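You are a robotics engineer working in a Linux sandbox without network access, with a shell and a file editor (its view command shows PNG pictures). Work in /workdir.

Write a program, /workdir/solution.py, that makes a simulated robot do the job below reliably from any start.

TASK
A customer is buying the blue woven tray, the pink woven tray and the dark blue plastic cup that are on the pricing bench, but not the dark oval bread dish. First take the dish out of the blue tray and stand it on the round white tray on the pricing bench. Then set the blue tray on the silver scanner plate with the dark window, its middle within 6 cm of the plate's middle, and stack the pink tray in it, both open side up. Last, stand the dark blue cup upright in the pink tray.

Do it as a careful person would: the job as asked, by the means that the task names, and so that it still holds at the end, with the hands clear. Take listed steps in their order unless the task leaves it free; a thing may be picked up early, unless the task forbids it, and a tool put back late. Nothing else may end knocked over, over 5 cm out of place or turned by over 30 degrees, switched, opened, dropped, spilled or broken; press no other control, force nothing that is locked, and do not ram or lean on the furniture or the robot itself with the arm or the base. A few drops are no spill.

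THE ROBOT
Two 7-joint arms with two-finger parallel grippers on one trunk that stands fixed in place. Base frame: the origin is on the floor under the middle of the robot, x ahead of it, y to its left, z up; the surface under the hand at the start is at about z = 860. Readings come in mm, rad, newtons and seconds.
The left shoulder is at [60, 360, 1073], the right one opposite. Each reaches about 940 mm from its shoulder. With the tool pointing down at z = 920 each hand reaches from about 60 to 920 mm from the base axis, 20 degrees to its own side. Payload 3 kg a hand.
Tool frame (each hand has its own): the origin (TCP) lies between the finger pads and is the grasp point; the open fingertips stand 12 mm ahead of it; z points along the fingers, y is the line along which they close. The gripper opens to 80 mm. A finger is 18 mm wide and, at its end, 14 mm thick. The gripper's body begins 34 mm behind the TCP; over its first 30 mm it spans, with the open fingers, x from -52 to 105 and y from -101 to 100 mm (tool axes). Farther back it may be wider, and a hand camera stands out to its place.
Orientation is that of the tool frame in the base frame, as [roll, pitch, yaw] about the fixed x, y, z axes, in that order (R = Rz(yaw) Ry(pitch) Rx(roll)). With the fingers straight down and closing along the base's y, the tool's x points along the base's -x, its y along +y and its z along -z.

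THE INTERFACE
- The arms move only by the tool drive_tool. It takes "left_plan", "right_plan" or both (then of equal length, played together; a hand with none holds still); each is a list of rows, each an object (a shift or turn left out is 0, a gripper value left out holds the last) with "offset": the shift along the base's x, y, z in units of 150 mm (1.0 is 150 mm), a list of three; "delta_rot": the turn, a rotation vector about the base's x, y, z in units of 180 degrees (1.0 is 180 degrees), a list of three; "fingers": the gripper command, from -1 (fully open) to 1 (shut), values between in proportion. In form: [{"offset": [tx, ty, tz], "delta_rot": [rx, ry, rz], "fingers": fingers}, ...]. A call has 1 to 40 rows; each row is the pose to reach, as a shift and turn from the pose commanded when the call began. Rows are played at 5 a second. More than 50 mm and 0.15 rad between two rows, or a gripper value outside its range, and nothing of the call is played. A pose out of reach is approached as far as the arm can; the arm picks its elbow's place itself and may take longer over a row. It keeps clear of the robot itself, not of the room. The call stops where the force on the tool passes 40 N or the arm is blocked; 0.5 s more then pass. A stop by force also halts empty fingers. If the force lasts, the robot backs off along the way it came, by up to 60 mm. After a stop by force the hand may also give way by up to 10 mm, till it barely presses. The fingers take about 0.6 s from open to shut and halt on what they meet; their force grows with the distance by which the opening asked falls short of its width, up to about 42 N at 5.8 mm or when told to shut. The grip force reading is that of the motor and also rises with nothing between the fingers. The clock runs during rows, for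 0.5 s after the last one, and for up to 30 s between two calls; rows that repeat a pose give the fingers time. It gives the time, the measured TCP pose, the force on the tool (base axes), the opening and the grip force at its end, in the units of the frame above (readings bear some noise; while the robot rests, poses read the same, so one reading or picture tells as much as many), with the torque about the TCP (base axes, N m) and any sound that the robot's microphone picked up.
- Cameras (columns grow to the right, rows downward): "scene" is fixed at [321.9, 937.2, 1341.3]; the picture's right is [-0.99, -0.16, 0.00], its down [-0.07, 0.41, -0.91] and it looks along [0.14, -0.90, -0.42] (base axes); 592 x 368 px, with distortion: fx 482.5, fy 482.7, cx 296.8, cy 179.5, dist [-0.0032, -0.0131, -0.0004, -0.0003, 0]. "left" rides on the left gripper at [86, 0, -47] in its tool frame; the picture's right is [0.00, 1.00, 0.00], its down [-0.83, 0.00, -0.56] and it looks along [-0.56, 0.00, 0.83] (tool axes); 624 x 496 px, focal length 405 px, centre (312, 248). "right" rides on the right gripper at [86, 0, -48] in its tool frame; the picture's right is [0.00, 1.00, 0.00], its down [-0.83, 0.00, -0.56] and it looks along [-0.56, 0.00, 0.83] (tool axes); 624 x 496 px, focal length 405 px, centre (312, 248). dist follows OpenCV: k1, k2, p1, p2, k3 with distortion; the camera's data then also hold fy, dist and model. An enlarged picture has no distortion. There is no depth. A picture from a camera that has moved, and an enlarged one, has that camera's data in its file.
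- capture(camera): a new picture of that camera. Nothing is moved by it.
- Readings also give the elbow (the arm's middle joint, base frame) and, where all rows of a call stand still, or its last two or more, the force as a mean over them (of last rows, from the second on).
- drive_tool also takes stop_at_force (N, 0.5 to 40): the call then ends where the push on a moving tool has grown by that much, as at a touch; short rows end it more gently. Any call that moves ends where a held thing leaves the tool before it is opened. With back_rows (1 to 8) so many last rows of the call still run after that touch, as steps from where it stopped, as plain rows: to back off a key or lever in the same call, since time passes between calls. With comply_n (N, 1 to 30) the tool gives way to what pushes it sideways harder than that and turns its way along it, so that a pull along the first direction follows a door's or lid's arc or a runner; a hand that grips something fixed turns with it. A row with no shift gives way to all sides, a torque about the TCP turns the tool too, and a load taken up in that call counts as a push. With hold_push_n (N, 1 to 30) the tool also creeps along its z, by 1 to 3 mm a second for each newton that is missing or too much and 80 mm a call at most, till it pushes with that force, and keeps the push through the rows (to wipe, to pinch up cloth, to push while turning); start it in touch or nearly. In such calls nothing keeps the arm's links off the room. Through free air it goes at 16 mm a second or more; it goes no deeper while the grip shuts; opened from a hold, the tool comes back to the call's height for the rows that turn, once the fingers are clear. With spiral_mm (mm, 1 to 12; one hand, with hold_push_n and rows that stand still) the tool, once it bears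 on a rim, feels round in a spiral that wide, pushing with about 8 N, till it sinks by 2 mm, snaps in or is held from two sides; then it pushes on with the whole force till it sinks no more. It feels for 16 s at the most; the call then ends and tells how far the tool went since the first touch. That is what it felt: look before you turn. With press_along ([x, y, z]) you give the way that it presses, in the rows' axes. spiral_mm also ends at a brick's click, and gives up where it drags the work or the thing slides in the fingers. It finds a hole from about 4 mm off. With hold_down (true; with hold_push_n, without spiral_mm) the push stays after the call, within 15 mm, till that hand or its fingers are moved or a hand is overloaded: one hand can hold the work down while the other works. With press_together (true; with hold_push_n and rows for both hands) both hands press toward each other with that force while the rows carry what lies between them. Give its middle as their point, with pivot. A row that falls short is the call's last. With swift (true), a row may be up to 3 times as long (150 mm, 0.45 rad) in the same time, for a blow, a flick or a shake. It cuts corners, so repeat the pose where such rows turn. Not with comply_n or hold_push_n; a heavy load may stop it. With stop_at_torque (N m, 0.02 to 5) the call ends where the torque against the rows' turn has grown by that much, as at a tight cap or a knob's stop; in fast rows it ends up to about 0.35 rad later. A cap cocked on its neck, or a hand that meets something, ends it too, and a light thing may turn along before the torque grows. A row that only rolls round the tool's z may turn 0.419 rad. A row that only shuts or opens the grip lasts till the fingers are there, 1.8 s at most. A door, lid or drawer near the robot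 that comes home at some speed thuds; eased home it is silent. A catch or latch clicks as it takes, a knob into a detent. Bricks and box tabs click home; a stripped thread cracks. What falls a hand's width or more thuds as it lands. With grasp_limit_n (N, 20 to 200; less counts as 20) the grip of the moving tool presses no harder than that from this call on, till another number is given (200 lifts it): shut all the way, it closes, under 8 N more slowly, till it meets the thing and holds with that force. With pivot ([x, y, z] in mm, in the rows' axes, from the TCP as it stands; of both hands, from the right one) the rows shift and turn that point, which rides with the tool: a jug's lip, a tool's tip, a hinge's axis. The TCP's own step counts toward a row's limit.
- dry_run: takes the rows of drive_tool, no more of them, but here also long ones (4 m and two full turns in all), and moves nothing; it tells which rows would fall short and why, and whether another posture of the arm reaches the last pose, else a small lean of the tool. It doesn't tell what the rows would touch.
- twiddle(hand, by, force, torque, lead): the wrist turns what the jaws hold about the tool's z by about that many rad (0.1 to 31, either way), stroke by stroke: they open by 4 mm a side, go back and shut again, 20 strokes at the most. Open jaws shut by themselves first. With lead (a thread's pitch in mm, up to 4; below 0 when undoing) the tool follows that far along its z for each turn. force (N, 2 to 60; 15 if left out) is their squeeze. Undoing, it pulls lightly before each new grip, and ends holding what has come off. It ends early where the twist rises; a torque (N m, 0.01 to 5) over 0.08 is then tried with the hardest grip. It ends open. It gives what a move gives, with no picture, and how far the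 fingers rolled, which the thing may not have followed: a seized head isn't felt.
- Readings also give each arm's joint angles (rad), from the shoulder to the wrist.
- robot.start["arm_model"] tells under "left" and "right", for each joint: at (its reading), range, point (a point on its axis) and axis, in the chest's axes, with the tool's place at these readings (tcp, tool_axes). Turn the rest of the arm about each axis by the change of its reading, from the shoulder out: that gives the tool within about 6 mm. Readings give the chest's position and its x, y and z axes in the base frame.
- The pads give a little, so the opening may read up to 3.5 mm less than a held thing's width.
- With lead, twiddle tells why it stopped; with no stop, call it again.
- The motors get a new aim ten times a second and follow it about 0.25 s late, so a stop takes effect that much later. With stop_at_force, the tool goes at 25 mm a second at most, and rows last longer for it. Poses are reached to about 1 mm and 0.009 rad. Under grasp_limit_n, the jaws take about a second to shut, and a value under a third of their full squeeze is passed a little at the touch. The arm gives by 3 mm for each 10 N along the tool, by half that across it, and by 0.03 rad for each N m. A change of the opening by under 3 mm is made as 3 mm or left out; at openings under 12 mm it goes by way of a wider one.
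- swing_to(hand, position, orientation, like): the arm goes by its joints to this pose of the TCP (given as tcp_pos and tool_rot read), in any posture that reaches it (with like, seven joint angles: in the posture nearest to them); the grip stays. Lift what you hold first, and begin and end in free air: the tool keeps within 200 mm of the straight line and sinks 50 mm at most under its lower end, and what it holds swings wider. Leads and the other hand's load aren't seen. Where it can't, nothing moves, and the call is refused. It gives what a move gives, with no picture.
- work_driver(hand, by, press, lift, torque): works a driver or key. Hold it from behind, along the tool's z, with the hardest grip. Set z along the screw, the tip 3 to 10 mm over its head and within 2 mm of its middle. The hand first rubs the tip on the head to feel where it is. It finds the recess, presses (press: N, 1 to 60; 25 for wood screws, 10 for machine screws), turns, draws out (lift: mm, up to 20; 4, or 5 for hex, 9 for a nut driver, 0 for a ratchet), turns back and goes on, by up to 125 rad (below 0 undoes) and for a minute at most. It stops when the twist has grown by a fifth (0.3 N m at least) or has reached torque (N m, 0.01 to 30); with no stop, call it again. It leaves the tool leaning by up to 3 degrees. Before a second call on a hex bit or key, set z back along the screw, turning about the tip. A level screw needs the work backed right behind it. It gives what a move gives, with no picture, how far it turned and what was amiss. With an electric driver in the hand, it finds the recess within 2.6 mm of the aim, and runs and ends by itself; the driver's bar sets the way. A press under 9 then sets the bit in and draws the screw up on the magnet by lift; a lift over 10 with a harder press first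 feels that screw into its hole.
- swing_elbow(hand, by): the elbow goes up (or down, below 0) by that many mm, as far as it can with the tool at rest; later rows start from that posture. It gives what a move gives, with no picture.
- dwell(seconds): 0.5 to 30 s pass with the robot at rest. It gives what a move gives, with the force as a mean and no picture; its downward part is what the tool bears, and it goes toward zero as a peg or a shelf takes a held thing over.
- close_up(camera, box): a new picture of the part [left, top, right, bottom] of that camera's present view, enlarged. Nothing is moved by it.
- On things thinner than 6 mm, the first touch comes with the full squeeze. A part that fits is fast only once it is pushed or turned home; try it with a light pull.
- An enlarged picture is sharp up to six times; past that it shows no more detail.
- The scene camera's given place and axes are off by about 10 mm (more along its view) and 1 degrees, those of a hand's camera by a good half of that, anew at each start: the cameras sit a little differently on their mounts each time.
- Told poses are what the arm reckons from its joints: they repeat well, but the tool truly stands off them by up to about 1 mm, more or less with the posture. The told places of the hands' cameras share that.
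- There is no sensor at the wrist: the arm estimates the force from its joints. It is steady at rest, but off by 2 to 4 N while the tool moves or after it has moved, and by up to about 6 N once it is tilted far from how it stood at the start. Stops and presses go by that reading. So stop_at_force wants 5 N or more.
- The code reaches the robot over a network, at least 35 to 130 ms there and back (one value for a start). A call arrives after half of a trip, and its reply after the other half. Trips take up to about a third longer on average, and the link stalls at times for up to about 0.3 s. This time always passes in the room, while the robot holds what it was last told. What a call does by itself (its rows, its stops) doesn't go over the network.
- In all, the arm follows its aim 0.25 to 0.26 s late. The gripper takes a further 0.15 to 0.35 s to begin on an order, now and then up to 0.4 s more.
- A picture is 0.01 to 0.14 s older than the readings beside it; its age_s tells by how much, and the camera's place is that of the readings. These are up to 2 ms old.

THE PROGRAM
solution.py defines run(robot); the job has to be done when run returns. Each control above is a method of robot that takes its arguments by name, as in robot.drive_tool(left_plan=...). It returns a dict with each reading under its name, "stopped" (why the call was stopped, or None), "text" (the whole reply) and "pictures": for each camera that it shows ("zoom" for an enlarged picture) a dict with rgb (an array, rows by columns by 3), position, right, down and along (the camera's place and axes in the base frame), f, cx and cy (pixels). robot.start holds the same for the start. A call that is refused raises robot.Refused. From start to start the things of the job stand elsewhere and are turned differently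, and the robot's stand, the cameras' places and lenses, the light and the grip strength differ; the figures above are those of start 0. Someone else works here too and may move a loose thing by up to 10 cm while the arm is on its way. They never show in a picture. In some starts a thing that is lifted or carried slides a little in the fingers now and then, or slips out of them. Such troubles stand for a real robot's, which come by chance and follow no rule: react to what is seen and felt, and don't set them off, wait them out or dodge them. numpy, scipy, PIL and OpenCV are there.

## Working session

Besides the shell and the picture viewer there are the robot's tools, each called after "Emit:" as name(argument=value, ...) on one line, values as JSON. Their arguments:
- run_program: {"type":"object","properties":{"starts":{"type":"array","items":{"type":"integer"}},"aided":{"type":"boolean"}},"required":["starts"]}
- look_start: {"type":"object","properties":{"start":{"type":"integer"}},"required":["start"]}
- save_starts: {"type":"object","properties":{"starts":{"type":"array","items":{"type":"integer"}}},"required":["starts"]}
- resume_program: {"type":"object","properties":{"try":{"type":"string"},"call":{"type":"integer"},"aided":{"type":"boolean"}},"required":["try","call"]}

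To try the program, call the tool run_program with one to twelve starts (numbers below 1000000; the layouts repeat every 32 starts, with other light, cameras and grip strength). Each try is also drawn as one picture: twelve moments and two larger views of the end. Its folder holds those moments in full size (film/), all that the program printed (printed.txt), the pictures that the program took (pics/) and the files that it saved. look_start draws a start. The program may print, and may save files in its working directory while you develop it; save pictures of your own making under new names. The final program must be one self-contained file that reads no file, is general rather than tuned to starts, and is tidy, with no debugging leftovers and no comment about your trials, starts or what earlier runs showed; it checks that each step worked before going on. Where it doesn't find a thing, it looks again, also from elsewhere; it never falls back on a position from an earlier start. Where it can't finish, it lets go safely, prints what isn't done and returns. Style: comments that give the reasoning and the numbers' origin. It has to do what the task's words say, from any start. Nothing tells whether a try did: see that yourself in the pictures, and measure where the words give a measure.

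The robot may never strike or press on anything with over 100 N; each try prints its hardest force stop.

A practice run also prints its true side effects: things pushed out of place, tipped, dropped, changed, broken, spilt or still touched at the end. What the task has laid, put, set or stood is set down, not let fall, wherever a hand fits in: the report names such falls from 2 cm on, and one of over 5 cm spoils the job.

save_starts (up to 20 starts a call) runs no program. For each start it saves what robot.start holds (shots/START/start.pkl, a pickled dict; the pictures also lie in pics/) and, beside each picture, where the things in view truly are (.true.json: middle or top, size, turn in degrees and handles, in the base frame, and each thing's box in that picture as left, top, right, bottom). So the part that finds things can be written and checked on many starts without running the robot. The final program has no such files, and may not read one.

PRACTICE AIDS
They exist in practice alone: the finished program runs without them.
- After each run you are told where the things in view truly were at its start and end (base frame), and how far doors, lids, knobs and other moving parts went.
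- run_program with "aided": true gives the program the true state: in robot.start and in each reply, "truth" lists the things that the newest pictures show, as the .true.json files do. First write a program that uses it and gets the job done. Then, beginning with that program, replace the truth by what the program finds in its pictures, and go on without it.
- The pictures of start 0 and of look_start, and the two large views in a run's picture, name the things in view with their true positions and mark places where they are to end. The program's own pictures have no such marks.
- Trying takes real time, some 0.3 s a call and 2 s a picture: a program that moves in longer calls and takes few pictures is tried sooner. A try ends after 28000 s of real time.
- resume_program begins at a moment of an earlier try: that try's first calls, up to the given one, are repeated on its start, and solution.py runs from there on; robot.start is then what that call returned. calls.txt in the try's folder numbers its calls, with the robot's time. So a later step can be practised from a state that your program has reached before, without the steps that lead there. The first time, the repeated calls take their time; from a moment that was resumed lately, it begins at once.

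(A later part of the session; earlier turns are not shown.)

Emit:
run_program(starts=[348,349,350,351,352,353,354,355,356,357,358,359])

```text
start 348: the program ran to its end; ended at 275 s after 188 calls; force stops 0; side effects: none; picture: runs/060_start348/film.png
truly, at the start (base frame, mm): bread dish middle [550.0, -410.0, 898.0], turned 0.0 degrees; round tray middle [391.0, -115.0, 876.0], turned 5.0 degrees; woven tray middle [550.0, -410.0, 891.0], turned -90.0 degrees; scanner plate top [710.0, -100.0, 862.0], turned -90.0 degrees; woven tray middle [608.0, 205.0, 891.0], turned 93.0 degrees; plastic cup middle [301.0, 190.0, 910.0], turned 83.0 degrees; new tray top [608.0, 205.0, 864.0], turned 93.0 degrees; promotion sticker middle [592.0, -595.0, 861.0], turned -94.0 degrees; print key middle [863.0, -428.0, 949.0], slid to -0.0 (shut 0.0, open 3.0); backing card middle [590.0, -630.0, 860.0], turned -94.0 degrees; barcode scanner trigger middle [956.0, 75.0, 985.0], turned to -0.0 degrees (shut 0.0, open 12.0); lid middle [1005.0, 250.0, 1027.0], turned -80.0 degrees; promotion sticker middle [588.0, -665.0, 861.0], turned -94.0 degrees
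truly, at the end (base frame, mm): bread dish middle [377.0, -114.0, 897.0], turned 90.0 degrees; round tray middle [391.0, -115.0, 876.0], turned 5.0 degrees; woven tray middle [711.0, -116.0, 894.0], turned -173.0 degrees; scanner plate top [710.0, -100.0, 862.0], turned -90.0 degrees; woven tray middle [711.0, -116.0, 898.0], turned -173.0 degrees; plastic cup middle [710.0, -114.0, 921.0], turned 88.0 degrees; new tray top [711.0, -116.0, 871.0], turned -173.0 degrees
truly, parts that move: print key slides from 0 (shut) to 3 (open) mm: -0 at the start, -0 to -0 on the way, -0 at the end; barcode scanner trigger turns from 0 (shut) to 12 (open) degrees: -0 at the start, -0 to -0 on the way, -0 at the end; price checker switch turns from -12 (shut) to 12 (open) degrees: 12 at the start, 12 to 12 on the way, 12 at the end; clear key slides from 0 (shut) to 3 (open) mm: -0 at the start, -0 to -0 on the way, -0 at the end; printer lid turns from 0 (shut) to 95 (open) degrees: -0 at the start, -0 to -0 on the way, -0 at the end; third label chest drawer slides from 0 (shut) to 655 (open) mm: 0 at the start, 0 to 0 on the way, 0 at the end
Setback: the pink tray slipped out of the fingers.
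Setback: the pink tray slipped out of the fingers.
All done.

start 349: the program ran to its end; ended at 285 s after 192 calls; force stops 0; side effects: none; picture: runs/060_start349/film.png
truly, at the start (base frame, mm): bread dish middle [500.0, -460.0, 898.0], turned 0.0 degrees; round tray middle [384.0, -128.0, 876.0], turned 167.0 degrees; woven tray middle [500.0, -460.0, 891.0], turned -90.0 degrees; scanner plate top [660.0, -150.0, 862.0], turned -90.0 degrees; woven tray middle [501.0, 251.0, 891.0], turned 179.0 degrees; plastic cup middle [295.0, 335.0, 910.0], turned 65.0 degrees; new tray top [501.0, 251.0, 864.0], turned 179.0 degrees; barcode scanner trigger middle [906.0, 25.0, 985.0], turned to -0.0 degrees (shut 0.0, open 12.0); lid middle [955.0, 200.0, 1027.0], turned -80.0 degrees; barcode scanner middle [940.0, 25.0, 956.0], turned -90.0 degrees; glass storage jar middle [955.0, 200.0, 942.0], turned -80.0 degrees
truly, at the end (base frame, mm): bread dish middle [362.0, -126.0, 897.0], turned 90.0 degrees; round tray middle [384.0, -128.0, 876.0], turned 167.0 degrees; woven tray middle [680.0, -168.0, 894.0], turned -165.0 degrees; scanner plate top [660.0, -150.0, 862.0], turned -90.0 degrees; woven tray middle [679.0, -168.0, 899.0], turned 15.0 degrees; plastic cup middle [679.0, -167.0, 922.0], turned 85.0 degrees; new tray top [679.0, -168.0, 872.0], turned 15.0 degrees
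truly, parts that move: barcode scanner trigger turns from 0 (shut) to 12 (open) degrees: -0 at the start, -0 to -0 on the way, -0 at the end; price checker switch turns from -12 (shut) to 12 (open) degrees: 12 at the start, 12 to 12 on the way, 12 at the end; clear key slides from 0 (shut) to 3 (open) mm: -0 at the start, -0 to -0 on the way, -0 at the end; print key slides from 0 (shut) to 3 (open) mm: -0 at the start, -0 to -0 on the way, -0 at the end; printer lid turns from 0 (shut) to 95 (open) degrees: -0 at the start, -0 to -0 on the way, -0 at the end
Setback: the pink tray slipped out of the fingers.
Setback: the dark blue cup slipped out of the fingers.
All done.

start 350: the program ran to its end; ended at 203 s after 148 calls; force stops 0; side effects: none; picture: runs/060_start350/film.png
truly, at the start (base frame, mm): bread dish middle [550.0, -460.0, 898.0], turned 0.0 degrees; round tray middle [357.0, -131.0, 876.0], turned 4.0 degrees; woven tray middle [550.0, -460.0, 891.0], turned -90.0 degrees; scanner plate top [710.0, -150.0, 862.0], turned -90.0 degrees; woven tray middle [592.0, 329.0, 891.0], turned -32.0 degrees; plastic cup middle [281.0, 122.0, 910.0], turned -92.0 degrees; new tray top [592.0, 329.0, 864.0], turned -32.0 degrees; print key middle [863.0, -478.0, 949.0], slid to -0.0 (shut 0.0, open 3.0); promotion sticker middle [592.0, -645.0, 861.0], turned -94.0 degrees; backing card middle [590.0, -680.0, 860.0], turned -94.0 degrees; ticket printer middle [915.0, -440.0, 902.0], turned -90.0 degrees; barcode scanner trigger middle [956.0, 25.0, 985.0], turned to -0.0 degrees (shut 0.0, open 12.0); printer lid middle [966.0, -440.0, 958.0], turned to -0.0 degrees (shut 0.0, open 95.0)
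truly, at the end (base frame, mm): bread dish middle [354.0, -129.0, 897.0], turned 90.0 degrees; round tray middle [357.0, -131.0, 876.0], turned 4.0 degrees; woven tray middle [731.0, -149.0, 894.0], turned 0.0 degrees; scanner plate top [710.0, -150.0, 862.0], turned -90.0 degrees; woven tray middle [731.0, -149.0, 898.0], turned 0.0 degrees; plastic cup middle [729.0, -146.0, 921.0], turned -93.0 degrees; new tray top [731.0, -149.0, 871.0], turned 0.0 degrees
truly, parts that move: print key slides from 0 (shut) to 3 (open) mm: -0 at the start, -0 to -0 on the way, -0 at the end; barcode scanner trigger turns from 0 (shut) to 12 (open) degrees: -0 at the start, -0 to -0 on the way, -0 at the end; printer lid turns from 0 (shut) to 95 (open) degrees: -0 at the start, -0 to -0 on the way, -0 at the end; price checker switch turns from -12 (shut) to 12 (open) degrees: 12 at the start, 12 to 12 on the way, 12 at the end; clear key slides from 0 (shut) to 3 (open) mm: -0 at the start, -0 to -0 on the way, -0 at the end; left stock cupboard door turns from 0 (shut) to 108 (open) degrees: 0 at the start, 0 to 0 on the way, 0 at the end; top label chest drawer slides from 0 (shut) to 655 (open) mm: 0 at the start, 0 to 0 on the way, 0 at the end; second label chest drawer slides from 0 (shut) to 655 (open) mm: 0 at the start, 0 to 0 on the way, 0 at the end
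All done.

start 351: the program ran to its end; ended at 209 s after 146 calls; force stops 0; side effects: none; picture: runs/060_start351/film.png
truly, at the start (base frame, mm): bread dish middle [600.0, -410.0, 898.0], turned 0.0 degrees; round tray middle [516.0, -72.0, 877.0], turned 114.0 degrees; woven tray middle [600.0, -410.0, 891.0], turned -90.0 degrees; scanner plate top [760.0, -100.0, 862.0], turned -90.0 degrees; woven tray middle [776.0, 412.0, 891.0], turned -156.0 degrees; plastic cup middle [339.0, 230.0, 910.0], turned -16.0 degrees; new tray top [776.0, 412.0, 864.0], turned -156.0 degrees; top label chest drawer middle [644.0, 417.0, 741.0], slid to 0.0 (shut 0.0, open 655.0); lid middle [1055.0, 250.0, 1027.0], turned -80.0 degrees
truly, at the end (base frame, mm): bread dish middle [493.0, -71.0, 898.0], turned 90.0 degrees; round tray middle [516.0, -72.0, 877.0], turned 114.0 degrees; woven tray middle [808.0, -98.0, 894.0], turned 180.0 degrees; scanner plate top [760.0, -100.0, 862.0], turned -90.0 degrees; woven tray middle [808.0, -99.0, 898.0], turned 180.0 degrees; plastic cup middle [807.0, -96.0, 921.0], turned -18.0 degrees; new tray top [808.0, -99.0, 871.0], turned 180.0 degrees
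truly, parts that move: top label chest drawer slides from 0 (shut) to 655 (open) mm: 0 at the start, 0 to 0 on the way, 0 at the end; barcode scanner trigger turns from 0 (shut) to 12 (open) degrees: -0 at the start, -0 to -0 on the way, -0 at the end; price checker switch turns from -12 (shut) to 12 (open) degrees: 12 at the start, 12 to 12 on the way, 12 at the end; clear key slides from 0 (shut) to 3 (open) mm: -0 at the start, -0 to -0 on the way, -0 at the end; print key slides from 0 (shut) to 3 (open) mm: -0 at the start, -0 to -0 on the way, -0 at the end; printer lid turns from 0 (shut) to 95 (open) degrees: -0 at the start, -0 to -0 on the way, -0 at the end; second label chest drawer slides from 0 (shut) to 655 (open) mm: 0 at the start, 0 to 0 on the way, 0 at the end; third label chest drawer slides from 0 (shut) to 655 (open) mm: 0 at the start, 0 to 0 on the way, 0 at the end
All done.

start 352: the program ran to its end; ended at 244 s after 176 calls; force stops 0; side effects: none; picture: runs/060_start352/film.png
truly, at the start (base frame, mm): bread dish middle [550.0, -360.0, 898.0], turned 0.0 degrees; round tray middle [352.0, -43.0, 876.0], turned -2.0 degrees; woven tray middle [550.0, -360.0, 891.0], turned -90.0 degrees; scanner plate top [710.0, -50.0, 862.0], turned -90.0 degrees; woven tray middle [613.0, 312.0, 891.0], turned -98.0 degrees; plastic cup middle [305.0, 178.0, 910.0], turned -91.0 degrees; new tray top [613.0, 312.0, 864.0], turned -98.0 degrees; promotion sticker middle [592.0, -545.0, 861.0], turned -94.0 degrees; print key middle [863.0, -378.0, 949.0], slid to -0.0 (shut 0.0, open 3.0); backing card middle [590.0, -580.0, 860.0], turned -94.0 degrees; promotion sticker middle [588.0, -615.0, 861.0], turned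 -94.0 degrees; delivery docket middle [750.0, -580.0, 860.0], turned -86.0 degrees
truly, at the end (base frame, mm): bread dish middle [352.0, -43.0, 897.0], turned 90.0 degrees; round tray middle [352.0, -43.0, 876.0], turned -2.0 degrees; woven tray middle [733.0, -49.0, 894.0], turned 0.0 degrees; scanner plate top [710.0, -50.0, 862.0], turned -90.0 degrees; woven tray middle [733.0, -50.0, 898.0], turned 0.0 degrees; plastic cup middle [733.0, -50.0, 921.0], turned -33.0 degrees; new tray top [733.0, -50.0, 871.0], turned 0.0 degrees
truly, parts that move: print key slides from 0 (shut) to 3 (open) mm: -0 at the start, -0 to -0 on the way, -0 at the end; barcode scanner trigger turns from 0 (shut) to 12 (open) degrees: -0 at the start, -0 to -0 on the way, -0 at the end; price checker switch turns from -12 (shut) to 12 (open) degrees: 12 at the start, 12 to 12 on the way, 12 at the end; clear key slides from 0 (shut) to 3 (open) mm: -0 at the start, -0 to -0 on the way, -0 at the end; printer lid turns from 0 (shut) to 95 (open) degrees: -0 at the start, -0 to -0 on the way, -0 at the end; left stock cupboard door turns from 0 (shut) to 108 (open) degrees: 0 at the start, 0 to 0 on the way, 0 at the end
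All done.

start 353: the program ran to its end; ended at 217 s after 149 calls; force stops 0; side effects: none; picture: runs/060_start353/film.png
truly, at the start (base frame, mm): bread dish middle [500.0, -460.0, 898.0], turned 0.0 degrees; round tray middle [410.0, -152.0, 876.0], turned -89.0 degrees; woven tray middle [500.0, -460.0, 891.0], turned -90.0 degrees; scanner plate top [660.0, -150.0, 862.0], turned -90.0 degrees; woven tray middle [576.0, 424.0, 891.0], turned 80.0 degrees; plastic cup middle [246.0, 136.0, 910.0], turned -23.0 degrees; new tray top [576.0, 424.0, 864.0], turned 80.0 degrees; print key middle [813.0, -478.0, 949.0], slid to -0.0 (shut 0.0, open 3.0)
truly, at the end (base frame, mm): bread dish middle [387.0, -151.0, 897.0], turned 90.0 degrees; round tray middle [410.0, -152.0, 876.0], turned -89.0 degrees; woven tray middle [707.0, -150.0, 893.0], turned -173.0 degrees; scanner plate top [660.0, -150.0, 862.0], turned -90.0 degrees; woven tray middle [707.0, -150.0, 899.0], turned 7.0 degrees; plastic cup middle [706.0, -148.0, 922.0], turned -18.0 degrees; new tray top [706.0, -151.0, 872.0], turned 7.0 degrees
truly, parts that move: print key slides from 0 (shut) to 3 (open) mm: -0 at the start, -0 to -0 on the way, -0 at the end; barcode scanner trigger turns from 0 (shut) to 12 (open) degrees: -0 at the start, -0 to -0 on the way, -0 at the end; price checker switch turns from -12 (shut) to 12 (open) degrees: 12 at the start, 12 to 12 on the way, 12 at the end; clear key slides from 0 (shut) to 3 (open) mm: -0 at the start, -0 to -0 on the way, -0 at the end; printer lid turns from 0 (shut) to 95 (open) degrees: -0 at the start, -0 to -0 on the way, -0 at the end
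All done.

start 354: the program ran to its end; ended at 218 s after 150 calls; force stops 0; side effects: none; picture: runs/060_start354/film.png
truly, at the start (base frame, mm): bread dish middle [550.0, -410.0, 898.0], turned 0.0 degrees; round tray middle [400.0, -100.0, 876.0], turned -90.0 degrees; woven tray middle [550.0, -410.0, 891.0], turned -90.0 degrees; scanner plate top [710.0, -100.0, 862.0], turned -90.0 degrees; woven tray middle [537.0, 293.0, 891.0], turned -2.0 degrees; plastic cup middle [306.0, 238.0, 910.0], turned 132.0 degrees; new tray top [537.0, 293.0, 864.0], turned -2.0 degrees; promotion sticker middle [592.0, -595.0, 861.0], turned -94.0 degrees; barcode scanner trigger middle [956.0, 75.0, 985.0], turned to -0.0 degrees (shut 0.0, open 12.0); backing card middle [590.0, -630.0, 860.0], turned -94.0 degrees
truly, at the end (base frame, mm): bread dish middle [383.0, -99.0, 897.0], turned 90.0 degrees; round tray middle [400.0, -100.0, 876.0], turned -90.0 degrees; woven tray middle [731.0, -120.0, 894.0], turned -168.0 degrees; scanner plate top [710.0, -100.0, 862.0], turned -90.0 degrees; woven tray middle [731.0, -121.0, 898.0], turned -168.0 degrees; plastic cup middle [722.0, -123.0, 921.0], turned 142.0 degrees; new tray top [731.0, -121.0, 871.0], turned -168.0 degrees
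truly, parts that move: barcode scanner trigger turns from 0 (shut) to 12 (open) degrees: -0 at the start, -0 to -0 on the way, -0 at the end; price checker switch turns from -12 (shut) to 12 (open) degrees: 12 at the start, 12 to 12 on the way, 12 at the end; clear key slides from 0 (shut) to 3 (open) mm: -0 at the start, -0 to -0 on the way, -0 at the end; print key slides from 0 (shut) to 3 (open) mm: -0 at the start, -0 to -0 on the way, -0 at the end; printer lid turns from 0 (shut) to 95 (open) degrees: -0 at the start, -0 to -0 on the way, -0 at the end; top label chest drawer slides from 0 (shut) to 655 (open) mm: 0 at the start, 0 to 0 on the way, 0 at the end; second label chest drawer slides from 0 (shut) to 655 (open) mm: 0 at the start, 0 to 0 on the way, 0 at the end
All done.

start 355: the program ran to its end; ended at 200 s after 142 calls; force stops 0; side effects: none; picture: runs/060_start355/film.png
truly, at the start (base frame, mm): bread dish middle [600.0, -410.0, 898.0], turned 0.0 degrees; round tray middle [417.0, -83.0, 876.0], turned 70.0 degrees; woven tray middle [600.0, -410.0, 891.0], turned -90.0 degrees; scanner plate top [760.0, -100.0, 862.0], turned -90.0 degrees; woven tray middle [632.0, 378.0, 891.0], turned 12.0 degrees; plastic cup middle [375.0, 209.0, 910.0], turned -43.0 degrees; new tray top [632.0, 378.0, 864.0], turned 12.0 degrees; promotion sticker middle [642.0, -595.0, 861.0], turned -94.0 degrees; backing card middle [640.0, -630.0, 860.0], turned -94.0 degrees; print key middle [913.0, -428.0, 949.0], slid to -0.0 (shut 0.0, open 3.0); promotion sticker middle [638.0, -665.0, 861.0], turned -94.0 degrees
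truly, at the end (base frame, mm): bread dish middle [412.0, -82.0, 897.0], turned 90.0 degrees; round tray middle [417.0, -83.0, 876.0], turned 70.0 degrees; woven tray middle [751.0, -99.0, 893.0], turned 0.0 degrees; scanner plate top [760.0, -100.0, 862.0], turned -90.0 degrees; woven tray middle [751.0, -99.0, 898.0], turned 0.0 degrees; plastic cup middle [750.0, -97.0, 921.0], turned -44.0 degrees; new tray top [751.0, -99.0, 871.0], turned 0.0 degrees
truly, parts that move: print key slides from 0 (shut) to 3 (open) mm: -0 at the start, -0 to -0 on the way, -0 at the end; barcode scanner trigger turns from 0 (shut) to 12 (open) degrees: -0 at the start, -0 to -0 on the way, -0 at the end; price checker switch turns from -12 (shut) to 12 (open) degrees: 12 at the start, 12 to 12 on the way, 12 at the end; clear key slides from 0 (shut) to 3 (open) mm: -0 at the start, -0 to -0 on the way, -0 at the end; printer lid turns from 0 (shut) to 95 (open) degrees: -0 at the start, -0 to -0 on the way, -0 at the end; left stock cupboard door turns from 0 (shut) to 108 (open) degrees: 0 at the start, 0 to 0 on the way, 0 at the end; top label chest drawer slides from 0 (shut) to 655 (open) mm: 0 at the start, 0 to 0 on the way, 0 at the end; second label chest drawer slides from 0 (shut) to 655 (open) mm: 0 at the start, 0 to 0 on the way, 0 at the end
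All done.

start 356: the program ran to its end; ended at 219 s after 156 calls; force stops 0; side effects: none; picture: runs/060_start356/film.png
truly, at the start (base frame, mm): bread dish middle [550.0, -410.0, 898.0], turned 0.0 degrees; round tray middle [413.0, -110.0, 876.0], turned 85.0 degrees; woven tray middle [550.0, -410.0, 891.0], turned -90.0 degrees; scanner plate top [710.0, -100.0, 862.0], turned -90.0 degrees; woven tray middle [681.0, 353.0, 891.0], turned -157.0 degrees; plastic cup middle [370.0, 90.0, 910.0], turned -179.0 degrees; new tray top [681.0, 353.0, 864.0], turned -157.0 degrees; barcode scanner trigger middle [956.0, 75.0, 985.0], turned to -0.0 degrees (shut 0.0, open 12.0); lid middle [1005.0, 250.0, 1027.0], turned -80.0 degrees; barcode scanner middle [990.0, 75.0, 956.0], turned -90.0 degrees; promotion sticker middle [592.0, -595.0, 861.0], turned -94.0 degrees; backing card middle [590.0, -630.0, 860.0], turned -94.0 degrees; print key middle [863.0, -428.0, 949.0], slid to -0.0 (shut 0.0, open 3.0); glass storage jar middle [1005.0, 250.0, 942.0], turned -80.0 degrees
truly, at the end (base frame, mm): bread dish middle [392.0, -110.0, 897.0], turned 90.0 degrees; round tray middle [413.0, -110.0, 876.0], turned 85.0 degrees; woven tray middle [731.0, -99.0, 894.0], turned -173.0 degrees; scanner plate top [710.0, -100.0, 862.0], turned -90.0 degrees; woven tray middle [731.0, -99.0, 898.0], turned -173.0 degrees; plastic cup middle [732.0, -97.0, 921.0], turned -172.0 degrees; new tray top [731.0, -99.0, 871.0], turned -173.0 degrees
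truly, parts that move: barcode scanner trigger turns from 0 (shut) to 12 (open) degrees: -0 at the start, -0 to -0 on the way, -0 at the end; print key slides from 0 (shut) to 3 (open) mm: -0 at the start, -0 to -0 on the way, -0 at the end; price checker switch turns from -12 (shut) to 12 (open) degrees: 12 at the start, 12 to 12 on the way, 12 at the end; clear key slides from 0 (shut) to 3 (open) mm: -0 at the start, -0 to -0 on the way, -0 at the end; printer lid turns from 0 (shut) to 95 (open) degrees: -0 at the start, -0 to -0 on the way, -0 at the end; top label chest drawer slides from 0 (shut) to 655 (open) mm: 0 at the start, 0 to 0 on the way, 0 at the end
Setback: the dark blue cup is no longer where it was.
All done.

start 357: the program ran to its end; ended at 226 s after 155 calls; force stops 0; side effects: none; picture: runs/060_start357/film.png
truly, at the start (base frame, mm): bread dish middle [600.0, -460.0, 898.0], turned 0.0 degrees; round tray middle [484.0, -126.0, 876.0], turned -99.0 degrees; woven tray middle [600.0, -460.0, 891.0], turned -90.0 degrees; scanner plate top [760.0, -150.0, 862.0], turned -90.0 degrees; woven tray middle [568.0, 360.0, 891.0], turned 1.0 degrees; plastic cup middle [364.0, 243.0, 910.0], turned -53.0 degrees; new tray top [568.0, 360.0, 864.0], turned 1.0 degrees
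truly, at the end (base frame, mm): bread dish middle [462.0, -125.0, 897.0], turned 90.0 degrees; round tray middle [484.0, -126.0, 876.0], turned -99.0 degrees; woven tray middle [810.0, -135.0, 893.0], turned 180.0 degrees; scanner plate top [760.0, -150.0, 862.0], turned -90.0 degrees; woven tray middle [810.0, -135.0, 898.0], turned 180.0 degrees; plastic cup middle [809.0, -132.0, 921.0], turned -51.0 degrees; new tray top [810.0, -135.0, 871.0], turned 180.0 degrees
truly, parts that move: barcode scanner trigger turns from 0 (shut) to 12 (open) degrees: -0 at the start, -0 to -0 on the way, -0 at the end; price checker switch turns from -12 (shut) to 12 (open) degrees: 12 at the start, 12 to 12 on the way, 12 at the end; print key slides from 0 (shut) to 3 (open) mm: -0 at the start, -0 to -0 on the way, -0 at the end; printer lid turns from 0 (shut) to 95 (open) degrees: -0 at the start, -0 to -0 on the way, -0 at the end; clear key slides from 0 (shut) to 3 (open) mm: -0 at the start, -0 to -0 on the way, -0 at the end; top label chest drawer slides from 0 (shut) to 655 (open) mm: 0 at the start, 0 to 0 on the way, 0 at the end; second label chest drawer slides from 0 (shut) to 655 (open) mm: 0 at the start, 0 to 0 on the way, 0 at the end; third label chest drawer slides from 0 (shut) to 655 (open) mm: 0 at the start, 0 to 0 on the way, 0 at the end
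All done.

start 358: the program ran to its end; ended at 217 s after 147 calls; force stops 0; side effects: none; picture: runs/060_start358/film.png
truly, at the start (base frame, mm): bread dish middle [550.0, -410.0, 898.0], turned 0.0 degrees; round tray middle [425.0, -107.0, 876.0], turned -12.0 degrees; woven tray middle [550.0, -410.0, 891.0], turned -90.0 degrees; scanner plate top [710.0, -100.0, 862.0], turned -90.0 degrees; woven tray middle [616.0, 252.0, 891.0], turned -72.0 degrees; plastic cup middle [313.0, 206.0, 910.0], turned -155.0 degrees; new tray top [616.0, 252.0, 864.0], turned -72.0 degrees; promotion sticker middle [592.0, -595.0, 861.0], turned -94.0 degrees; backing card middle [590.0, -630.0, 860.0], turned -94.0 degrees; promotion sticker middle [588.0, -665.0, 861.0], turned -94.0 degrees; print key middle [863.0, -428.0, 949.0], slid to -0.0 (shut 0.0, open 3.0); delivery docket middle [750.0, -630.0, 860.0], turned -86.0 degrees
truly, at the end (base frame, mm): bread dish middle [403.0, -106.0, 897.0], turned 90.0 degrees; round tray middle [425.0, -107.0, 876.0], turned -12.0 degrees; woven tray middle [731.0, -101.0, 893.0], turned -165.0 degrees; scanner plate top [710.0, -100.0, 862.0], turned -90.0 degrees; woven tray middle [730.0, -101.0, 899.0], turned 15.0 degrees; plastic cup middle [729.0, -101.0, 922.0], turned -169.0 degrees; new tray top [730.0, -101.0, 872.0], turned 15.0 degrees
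truly, parts that move: print key slides from 0 (shut) to 3 (open) mm: -0 at the start, -0 to -0 on the way, -0 at the end; barcode scanner trigger turns from 0 (shut) to 12 (open) degrees: -0 at the start, -0 to -0 on the way, -0 at the end; price checker switch turns from -12 (shut) to 12 (open) degrees: 12 at the start, 12 to 12 on the way, 12 at the end; clear key slides from 0 (shut) to 3 (open) mm: -0 at the start, -0 to -0 on the way, -0 at the end; printer lid turns from 0 (shut) to 95 (open) degrees: -0 at the start, -0 to -0 on the way, -0 at the end; top label chest drawer slides from 0 (shut) to 655 (open) mm: 0 at the start, 0 to 0 on the way, 0 at the end
All done.

start 359: the program ran to its end; ended at 205 s after 146 calls; force stops 0; side effects: none; picture: runs/060_start359/film.png
truly, at the start (base frame, mm): bread dish middle [600.0, -410.0, 898.0], turned 0.0 degrees; round tray middle [501.0, -95.0, 876.0], turned 94.0 degrees; woven tray middle [600.0, -410.0, 891.0], turned -90.0 degrees; scanner plate top [760.0, -100.0, 862.0], turned -90.0 degrees; woven tray middle [745.0, 325.0, 891.0], turned 93.0 degrees; plastic cup middle [403.0, 217.0, 910.0], turned 40.0 degrees; new tray top [745.0, 325.0, 864.0], turned 93.0 degrees
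truly, at the end (base frame, mm): bread dish middle [479.0, -93.0, 897.0], turned 90.0 degrees; round tray middle [501.0, -95.0, 876.0], turned 94.0 degrees; woven tray middle [811.0, -85.0, 894.0], turned 0.0 degrees; scanner plate top [760.0, -100.0, 862.0], turned -90.0 degrees; woven tray middle [812.0, -85.0, 899.0], turned 180.0 degrees; plastic cup middle [808.0, -82.0, 922.0], turned 40.0 degrees; new tray top [812.0, -85.0, 872.0], turned 180.0 degrees
truly, parts that move: barcode scanner trigger turns from 0 (shut) to 12 (open) degrees: -0 at the start, -0 to -0 on the way, -0 at the end; price checker switch turns from -12 (shut) to 12 (open) degrees: 12 at the start, 12 to 12 on the way, 12 at the end; clear key slides from 0 (shut) to 3 (open) mm: -0 at the start, -0 to -0 on the way, -0 at the end; print key slides from 0 (shut) to 3 (open) mm: -0 at the start, -0 to -0 on the way, -0 at the end; printer lid turns from 0 (shut) to 95 (open) degrees: -0 at the start, -0 to -0 on the way, -0 at the end
All done.
```

```bash
cd /workdir; md5sum solution.py dev/final_v4.py; wc -l solution.py; ls runs | tail -20
```

```text
189d1389cd149d93061131537831570f  solution.py
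189d1389cd149d93061131537831570f  dev/final_v4.py
1582 solution.py
059_start340
059_start341
059_start342
059_start343
059_start344
059_start345
059_start346
059_start347
060_start348
060_start349
060_start350
060_start351
060_start352
060_start353
060_start354
060_start355
060_start356
060_start357
060_start358
060_start359
```

View /workdir/runs/060_start359/film.png

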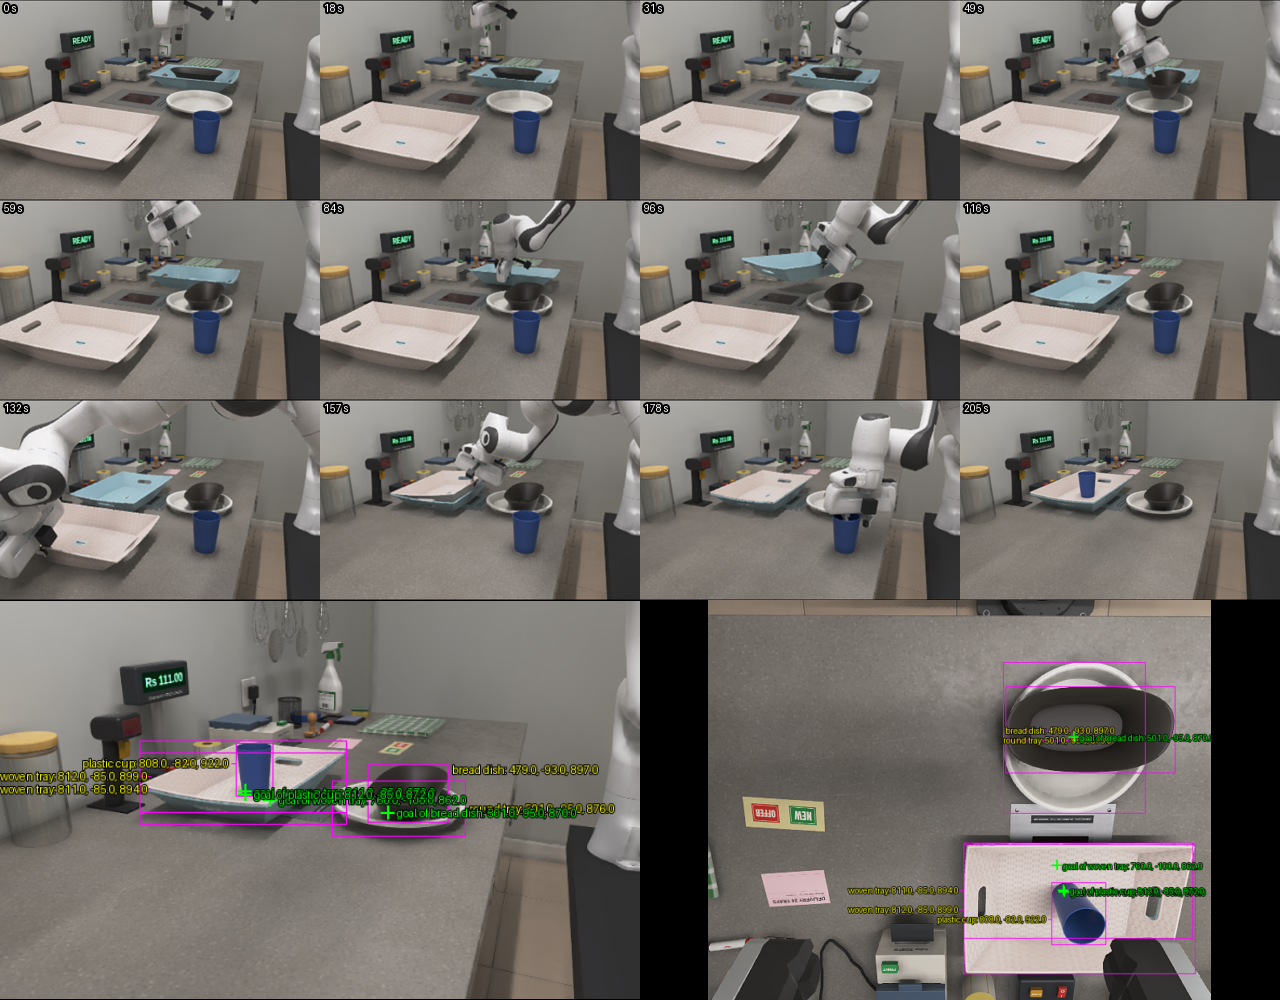

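```bash
cd /workdir; ls runs/060_start359; cat runs/060_start359/printed.txt; sed -n 1,330p solution.py
```

```text
calls.txt
film
film.png
pics
printed.txt
solution.py
All done.
"""Dish onto the round tray, blue tray onto the scanner plate, pink tray into it, cup into that.

The hand cameras are calibrated on the plate's window and then find every thing by fitting its
known outline to the pictures. The job is a loop: survey the bench, take the first step that is
not done, plan a clear grip and path for it, carry it out. A thing that was moved or has slipped
is simply found again by the next survey. All things are open vessels, so all are held alike, by
pinching the wall under the rim; only a cup that has fallen over is clasped round its body.

Lengths are in mm, angles in degrees, poses are 4 x 4 matrices in the base frame.
"""
import itertools
from dataclasses import dataclass, replace

import cv2
import numpy as np
from scipy.ndimage import maximum_filter1d
from scipy.optimize import least_squares
from scipy.spatial import ConvexHull, cKDTree
from scipy.spatial.transform import Rotation

BENCH = 860.0       # given with the robot's description
PLATE_TOP = 862.0   # the scanner plate is a 2 mm sheet on the bench
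UP = np.array([0.0, 0.0, 1.0])


# ---------------------------------------------------------------- poses

def make_pose(position=(0, 0, 0), rotation=np.eye(3)):
    pose = np.eye(4)
    pose[:3, :3], pose[:3, 3] = rotation, position
    return pose


def turn(axis, degrees):
    return Rotation.from_euler(axis, degrees, degrees=True).as_matrix()


def level_pose(x, y, z, yaw):
    return make_pose((x, y, z), turn("z", yaw))


def shifted(pose, offset):
    return make_pose(pose[:3, 3] + offset, pose[:3, :3])


def nudged(pose, step, about):
    """The pose shifted by step[:3] and turned by the rotation vector step[3:] (rad) round a point."""
    rotation = Rotation.from_rotvec(step[3:]).as_matrix()
    return make_pose(about + rotation @ (pose[:3, 3] - about) + step[:3], rotation @ pose[:3, :3])


def place(pose, points):
    return np.asarray(points) @ pose[:3, :3].T + pose[:3, 3]


def unit(vector):
    return vector / np.linalg.norm(vector, axis=-1, keepdims=True)


def heading(vector):
    return np.degrees(np.arctan2(vector[1], vector[0]))


def direction(degrees):
    return turn("z", degrees)[:, 0]


def wrap(degrees, period=360.0):
    return (degrees + period / 2) % period - period / 2


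def yaw_of(pose):
    return heading(pose[:3, 0])


def tilt_of(pose):
    return np.degrees(np.arccos(np.clip(pose[2, 2], -1, 1)))


def is_lying(pose):
    return tilt_of(pose) > 45


def apart(a, b):
    """Distance between two poses, seen from above."""
    return np.linalg.norm(a[:2, 3] - b[:2, 3])


def turned_like(pose, other, period):
    """The same placing of a symmetric thing, with its frame turned as near the other's as can be."""
    angle = yaw_of(np.linalg.inv(pose) @ other)
    return pose @ level_pose(0, 0, 0, angle - wrap(angle, period) if period else angle)


def rotation_between(a, b):
    return Rotation.from_matrix(b[:3, :3] @ a[:3, :3].T).as_rotvec()


def blend(a, b, share):
    step = np.r_[b[:3, 3] - a[:3, 3], rotation_between(a, b)]
    return nudged(a, share * step, a[:3, 3])


# ---------------------------------------------------------------- the things

def oval(half_x, half_y, z, power=2.0, count=120):
    """A superellipse at a height; the higher the power, the squarer it is."""
    angle = np.linspace(0, 2 * np.pi, count, endpoint=False)
    ray = np.c_[np.cos(angle), np.sin(angle)]
    ray /= (np.abs(ray) ** power).sum(1, keepdims=True) ** (1 / power)
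    return np.c_[ray * (half_x, half_y), np.full(count, z)]


def oblong(corner, middle, z, counts=(48, 72)):
    """A rectangle whose sides bulge from the half sizes at a corner to those at mid-side."""
    across, along = ((np.arange(n) + 0.5) * 2 / n - 1 for n in counts)
    end = np.c_[middle[0] + (corner[0] - middle[0]) * across ** 2, corner[1] * across]
    side = np.c_[-corner[0] * along, middle[1] + (corner[1] - middle[1]) * along ** 2]
    ring = np.vstack([end, side, -end, -side])
    return np.c_[ring, np.full(len(ring), z)]


def dipped(rim, depth, half_width):
    """A rim that sinks towards the middle of both its ends."""
    return rim - np.outer(depth * np.maximum(1 - (rim[:, 1] / half_width) ** 2, 0), UP)


def thin_out(points, spacing):
    return points[np.unique(np.round(points / spacing), axis=0, return_index=True)[1]]


@dataclass
class Shape:
    """An open vessel in its own frame: origin in the middle of its foot, x along its length."""
    label: str
    rim: np.ndarray         # outer edge of the rim, anticlockwise
    foot: np.ndarray        # edge of the floor, point for point under the rim
    colour: tuple           # RGB weights under which it is brighter than what surrounds it
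    contrast: float         # its usual step in that colour, as a share of the local brightness
    period: float           # turn after which it looks the same; 0 if it is round
    floor: float = 0.0      # height of the floor's upper face
    wall: float = 0.0       # outward lean of the wall where it is pinched
    pinch: tuple = (0, 0)   # distance out and height of the pinch: under the rim's lip, as deep as it allows

    def __post_init__(self):
        walls = [self.foot + share * (self.rim - self.foot) for share in np.linspace(1, 0, 22)]
        floor = [self.foot * share for share in np.linspace(1, 0, 30)]
        self.skin = thin_out(np.vstack(walls + floor), 6.0)
        self.corners = np.vstack([self.rim[::3], self.foot[::3]])
        tangent = np.roll(self.rim, -1, 0) - np.roll(self.rim, 1, 0)
        self.outward = unit(np.cross(tangent, self.rim - self.foot + 1e-6 * UP))   # the wall's normals
        self.height = self.rim[:, 2].max()
        self.radius = np.linalg.norm(self.rim[:, :2], axis=1).max()

    def bears(self, pose, points):
        """Whether any point is in the vessel or straight over it, by twice what vision may be off."""
        corners = place(pose, self.corners)
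        faces = ConvexHull(np.vstack([corners, corners + 200 * UP])).equations
        return (points @ faces[:, :3].T + faces[:, 3]).max(1).min() < -4

    def middle(self, pose):
        """Middle of the opening."""
        return place(pose, self.height * UP)

    def tipped(self, pose, degrees):
        """The pose of a thing that leans, leaning further about its lowest point."""
        corners, axis = place(pose, self.corners), unit(np.cross(UP, pose[:3, 2]))
        return nudged(pose, np.r_[0, 0, 0, np.radians(degrees) * axis], corners[corners[:, 2].argmin()])


def woven_tray(label, colour, contrast):
    return Shape(label, dipped(oblong((200.3, 135.3), (204.7, 137.7), 61.0), 6.5, 135),
                 oblong((140.0, 96.0), (140.0, 108.0), 0.0), colour, contrast, 180,
                 floor=4.0, wall=26.0, pinch=(128.0, 48.5))


# Sizes and colour steps are measured on rectified pictures of the things themselves.
SHAPES = {
    "round": Shape("round white tray", oval(127.5, 127.5, 30.0), oval(100, 100, 0),
                   (1 / 3, 1 / 3, 1 / 3), 0.40, 0, floor=3.0),
    "blue": woven_tray("blue tray", (-1, 0.5, 0.5), 0.30),
    "pink": woven_tray("pink tray", (2, -0.5, -0.5), 0.45),
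    "dish": Shape("bread dish", dipped(oval(132, 65.4, 66.4, 2.6), 3.7, 20), oval(83, 43, 0, 2.6),
                  (-1 / 3, -1 / 3, -1 / 3), 0.70, 180, wall=30.0, pinch=(60.0, 59.0)),
    "cup": Shape("dark blue cup", oval(37.2, 37.2, 99.5, count=48), oval(27.5, 27.5, 0, count=48),
                 (-1, 0, 1), 0.70, 0, wall=5.5, pinch=(33.3, 74.0)),
}
# From above, a fallen cup is nearly a rectangle; in that one's frame its mouth points along x.
LYING_CUP = replace(SHAPES["cup"], rim=oblong((50, 32), (50, 32), 32.0, (24, 32)),
                    foot=oblong((50, 32), (50, 32), 0.0, (24, 32)), period=180)
ON_ITS_SIDE = make_pose((-50, 0, 27.5), turn("y", 90 - SHAPES["cup"].wall))
WINDOW = Shape("scanner window", oblong((75, 55), (75, 55), 0.0, (24, 32)),
               oblong((75, 55), (75, 55), 0.0, (24, 32)), (0, -0.5, -0.5), 0.80, 180)


# ---------------------------------------------------------------- pictures

class View:
    """One picture with its camera's pose. `mount` is the correction found by calibration."""

    def __init__(self, picture, mount=np.zeros(6)):
        self.rgb = cv2.GaussianBlur(picture["rgb"].astype(np.float32), (0, 0), 0.7)
        self.f = picture["f"]
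        self.centre = np.array([picture["cx"], picture["cy"]]) - 0.5
        axes = np.c_[picture["right"], picture["down"], picture["along"]]
        self.told = make_pose(picture["position"], Rotation.from_matrix(axes).as_matrix())
        self.covered = np.zeros(self.rgb.shape[:2], np.uint8)
        self.correct(mount)

    def correct(self, mount):
        self.pose = self.told @ make_pose(mount[:3], Rotation.from_rotvec(mount[3:]).as_matrix())

    def local(self, points):
        return (points - self.pose[:3, 3]) @ self.pose[:3, :3]

    def project(self, points):
        """Pixels of base-frame points; what lies behind the camera lands far outside."""
        local = self.local(points)
        pixels = local[..., :2] / np.maximum(local[..., 2:], 1.0) * self.f + self.centre
        return np.where(local[..., 2:] > 20, pixels, -1e4)

    def cover(self, mask, points):
        """Mark the silhouette of a convex body."""
        points = points[self.local(points)[:, 2] > 20]
        if len(points) > 2:
            pixels = np.clip(self.project(points), -1e4, 1e4).astype(np.int32)
            cv2.fillConvexPoly(mask, cv2.convexHull(pixels), 1)

    def mask(self, bodies):
        """Where the robot or one of these bodies is in the way, widened for the edges' blur."""
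        mask = self.covered.copy()
        for points in bodies:
            self.cover(mask, points)
        mask[[0, -1]] = mask[:, [0, -1]] = 1
        return cv2.dilate(mask, np.ones((7, 7), np.uint8))

    def sample(self, pixels):
        pixels = pixels.astype(np.float32)
        return cv2.remap(self.rgb, pixels[..., 0], pixels[..., 1], cv2.INTER_LINEAR,
                         borderMode=cv2.BORDER_REPLICATE)


def is_open(mask, pixels):
    column = np.clip(np.rint(pixels[..., 0]), 0, mask.shape[1] - 1).astype(int)
    row = np.clip(np.rint(pixels[..., 1]), 0, mask.shape[0] - 1).astype(int)
    return mask[row, column] == 0


def colour_step(shape, inside, outside):
    """How much more like the thing one colour is than another; 1 for its usual edge.

    Dividing by the brightness makes this the same under any exposure and in shadow."""
    brightness = (inside + outside).mean(-1) / 2 + 10
    return (inside - outside) @ np.float32(shape.colour) / brightness / shape.contrast


def outline(view, shape, pose):
    """Base-frame points along a thing's outline in a view, in order, and which of them show.

    A flared vessel hides its walls under its rim; where an outer wall shows by more than the
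    rim's lip covers (6 degrees), the rim makes no edge. The tall cup shows flanks and foot too."""
    rim = place(pose, shape.rim)
    if shape.height < shape.radius:
        slant = (unit(view.pose[:3, 3] - rim) * (shape.outward @ pose[:3, :3].T)).sum(1)
        return rim, (slant < 0.1) | (shape.height == 0)
    points = np.vstack([rim, place(pose, shape.foot)])
    hull = points[cv2.convexHull(view.project(points).astype(np.float32), returnPoints=False)[:, 0]]
    hull = np.vstack([hull, hull[:1]])
    along = np.r_[0, np.cumsum(np.linalg.norm(np.diff(hull, axis=0), axis=1))]
    stops = np.linspace(0, along[-1], 80, endpoint=False)
    return np.stack([np.interp(stops, along, column) for column in hull.T], 1), np.ones(80, bool)


def outline_pixels(view, mask, shape, pose):
    """The outline's points that are in plain view: (points, pixels, outward normals, their share)."""
    points, shown = outline(view, shape, pose)
    tangent = unit(np.roll(points, -1, 0) - np.roll(points, 1, 0) + 1e-9)
    pixels = view.project(points)
    normal = unit((view.project(points + 0.5 * tangent) - pixels)[:, ::-1] * (1, -1) + 1e-9)
    inward = view.project(points + 0.005 * (points.mean(0) - points)) - pixels
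    normal *= -np.sign((normal * inward).sum(1, keepdims=True))
    shown &= is_open(mask, pixels)
    return points[shown], pixels[shown], normal[shown], shown.mean()


def match_edges(view, shape, pixels, normal, reach, zoom=1.0):
    """Offset (px) from each pixel along its normal to the thing's edge, and whether one is there.

    Edges are rounded, so from close by (`zoom` pixels a mm) they are sought in coarser steps."""
    offsets = np.arange(-reach - 3.5, reach + 3.6, 0.5)
    zoom = np.broadcast_to(zoom, len(pixels))
    step = (normal * zoom[:, None])[:, None]
    line = pixels[:, None] + offsets[:, None] * step
    profile = sum(view.sample(line + aside * step[..., ::-1] * (1, -1)) for aside in (-1.5, 0, 1.5)) / 3
    # The edge is placed by the plain difference, which blur does not bias towards the dark side.
    slope = (profile[:, 3:-9] - profile[:, 9:-3]) @ np.float32(shape.colour)
    offsets = offsets[6:-6]
    best = (slope * (1 - 0.4 * (offsets / reach) ** 2))[:, 1:-1].argmax(1) + 1
    rows = np.arange(len(pixels))
    before, peak, after = (slope[rows, best + k] for k in (-1, 0, 1))
    fine = np.clip((after - before) / np.maximum(2 * peak - before - after, 1e-3) / 2, -1, 1)
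    sharp, soft = (colour_step(shape, profile[rows, best + 6 - k], profile[rows, best + 6 + k]) for k in (3, 6))
    # A quarter of the usual step is what is left of an edge in deep shadow.
    return (offsets[best] + 0.5 * fine) * zoom, np.maximum(sharp, soft) > 0.25


@dataclass
class Fit:
    """A thing's fitted pose and how well the pictures bear it out."""
    pose: np.ndarray
    shown: float     # share of the outline in plain view, in the view that shows most
    support: float   # share of the outline in view that lies on an edge of the right colour
    points: int      # how many points that is
    doubt: float = 0.0   # by how much more support an unlikely pose has to make up for that

    @property
    def merit(self):
        return self.support - self.doubt


# How far (mm, mm, mm, rad, rad, rad) a fit may take a thing from its first guess.
STANDING = np.array([6, 6, 0.01, 1e-4, 1e-4, 0.04])
RESTING = np.array([6, 6, 3, 0.02, 0.02, 0.04])
FALLEN = np.array([10, 10, 5, 0.2, 0.2, 0.2])
ANY_POSE = np.array([30, 30, 30, 0.3, 0.3, 0.3])
IN_GRIP = np.array([3, 3, 3, 0.1, 0.1, 0.1])
UNCALIBRATED = np.array([10, 10, 10, 0.03, 0.03, 0.04])


def fit_outline(sights, shape, pose, freedom, pivot=None):
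```

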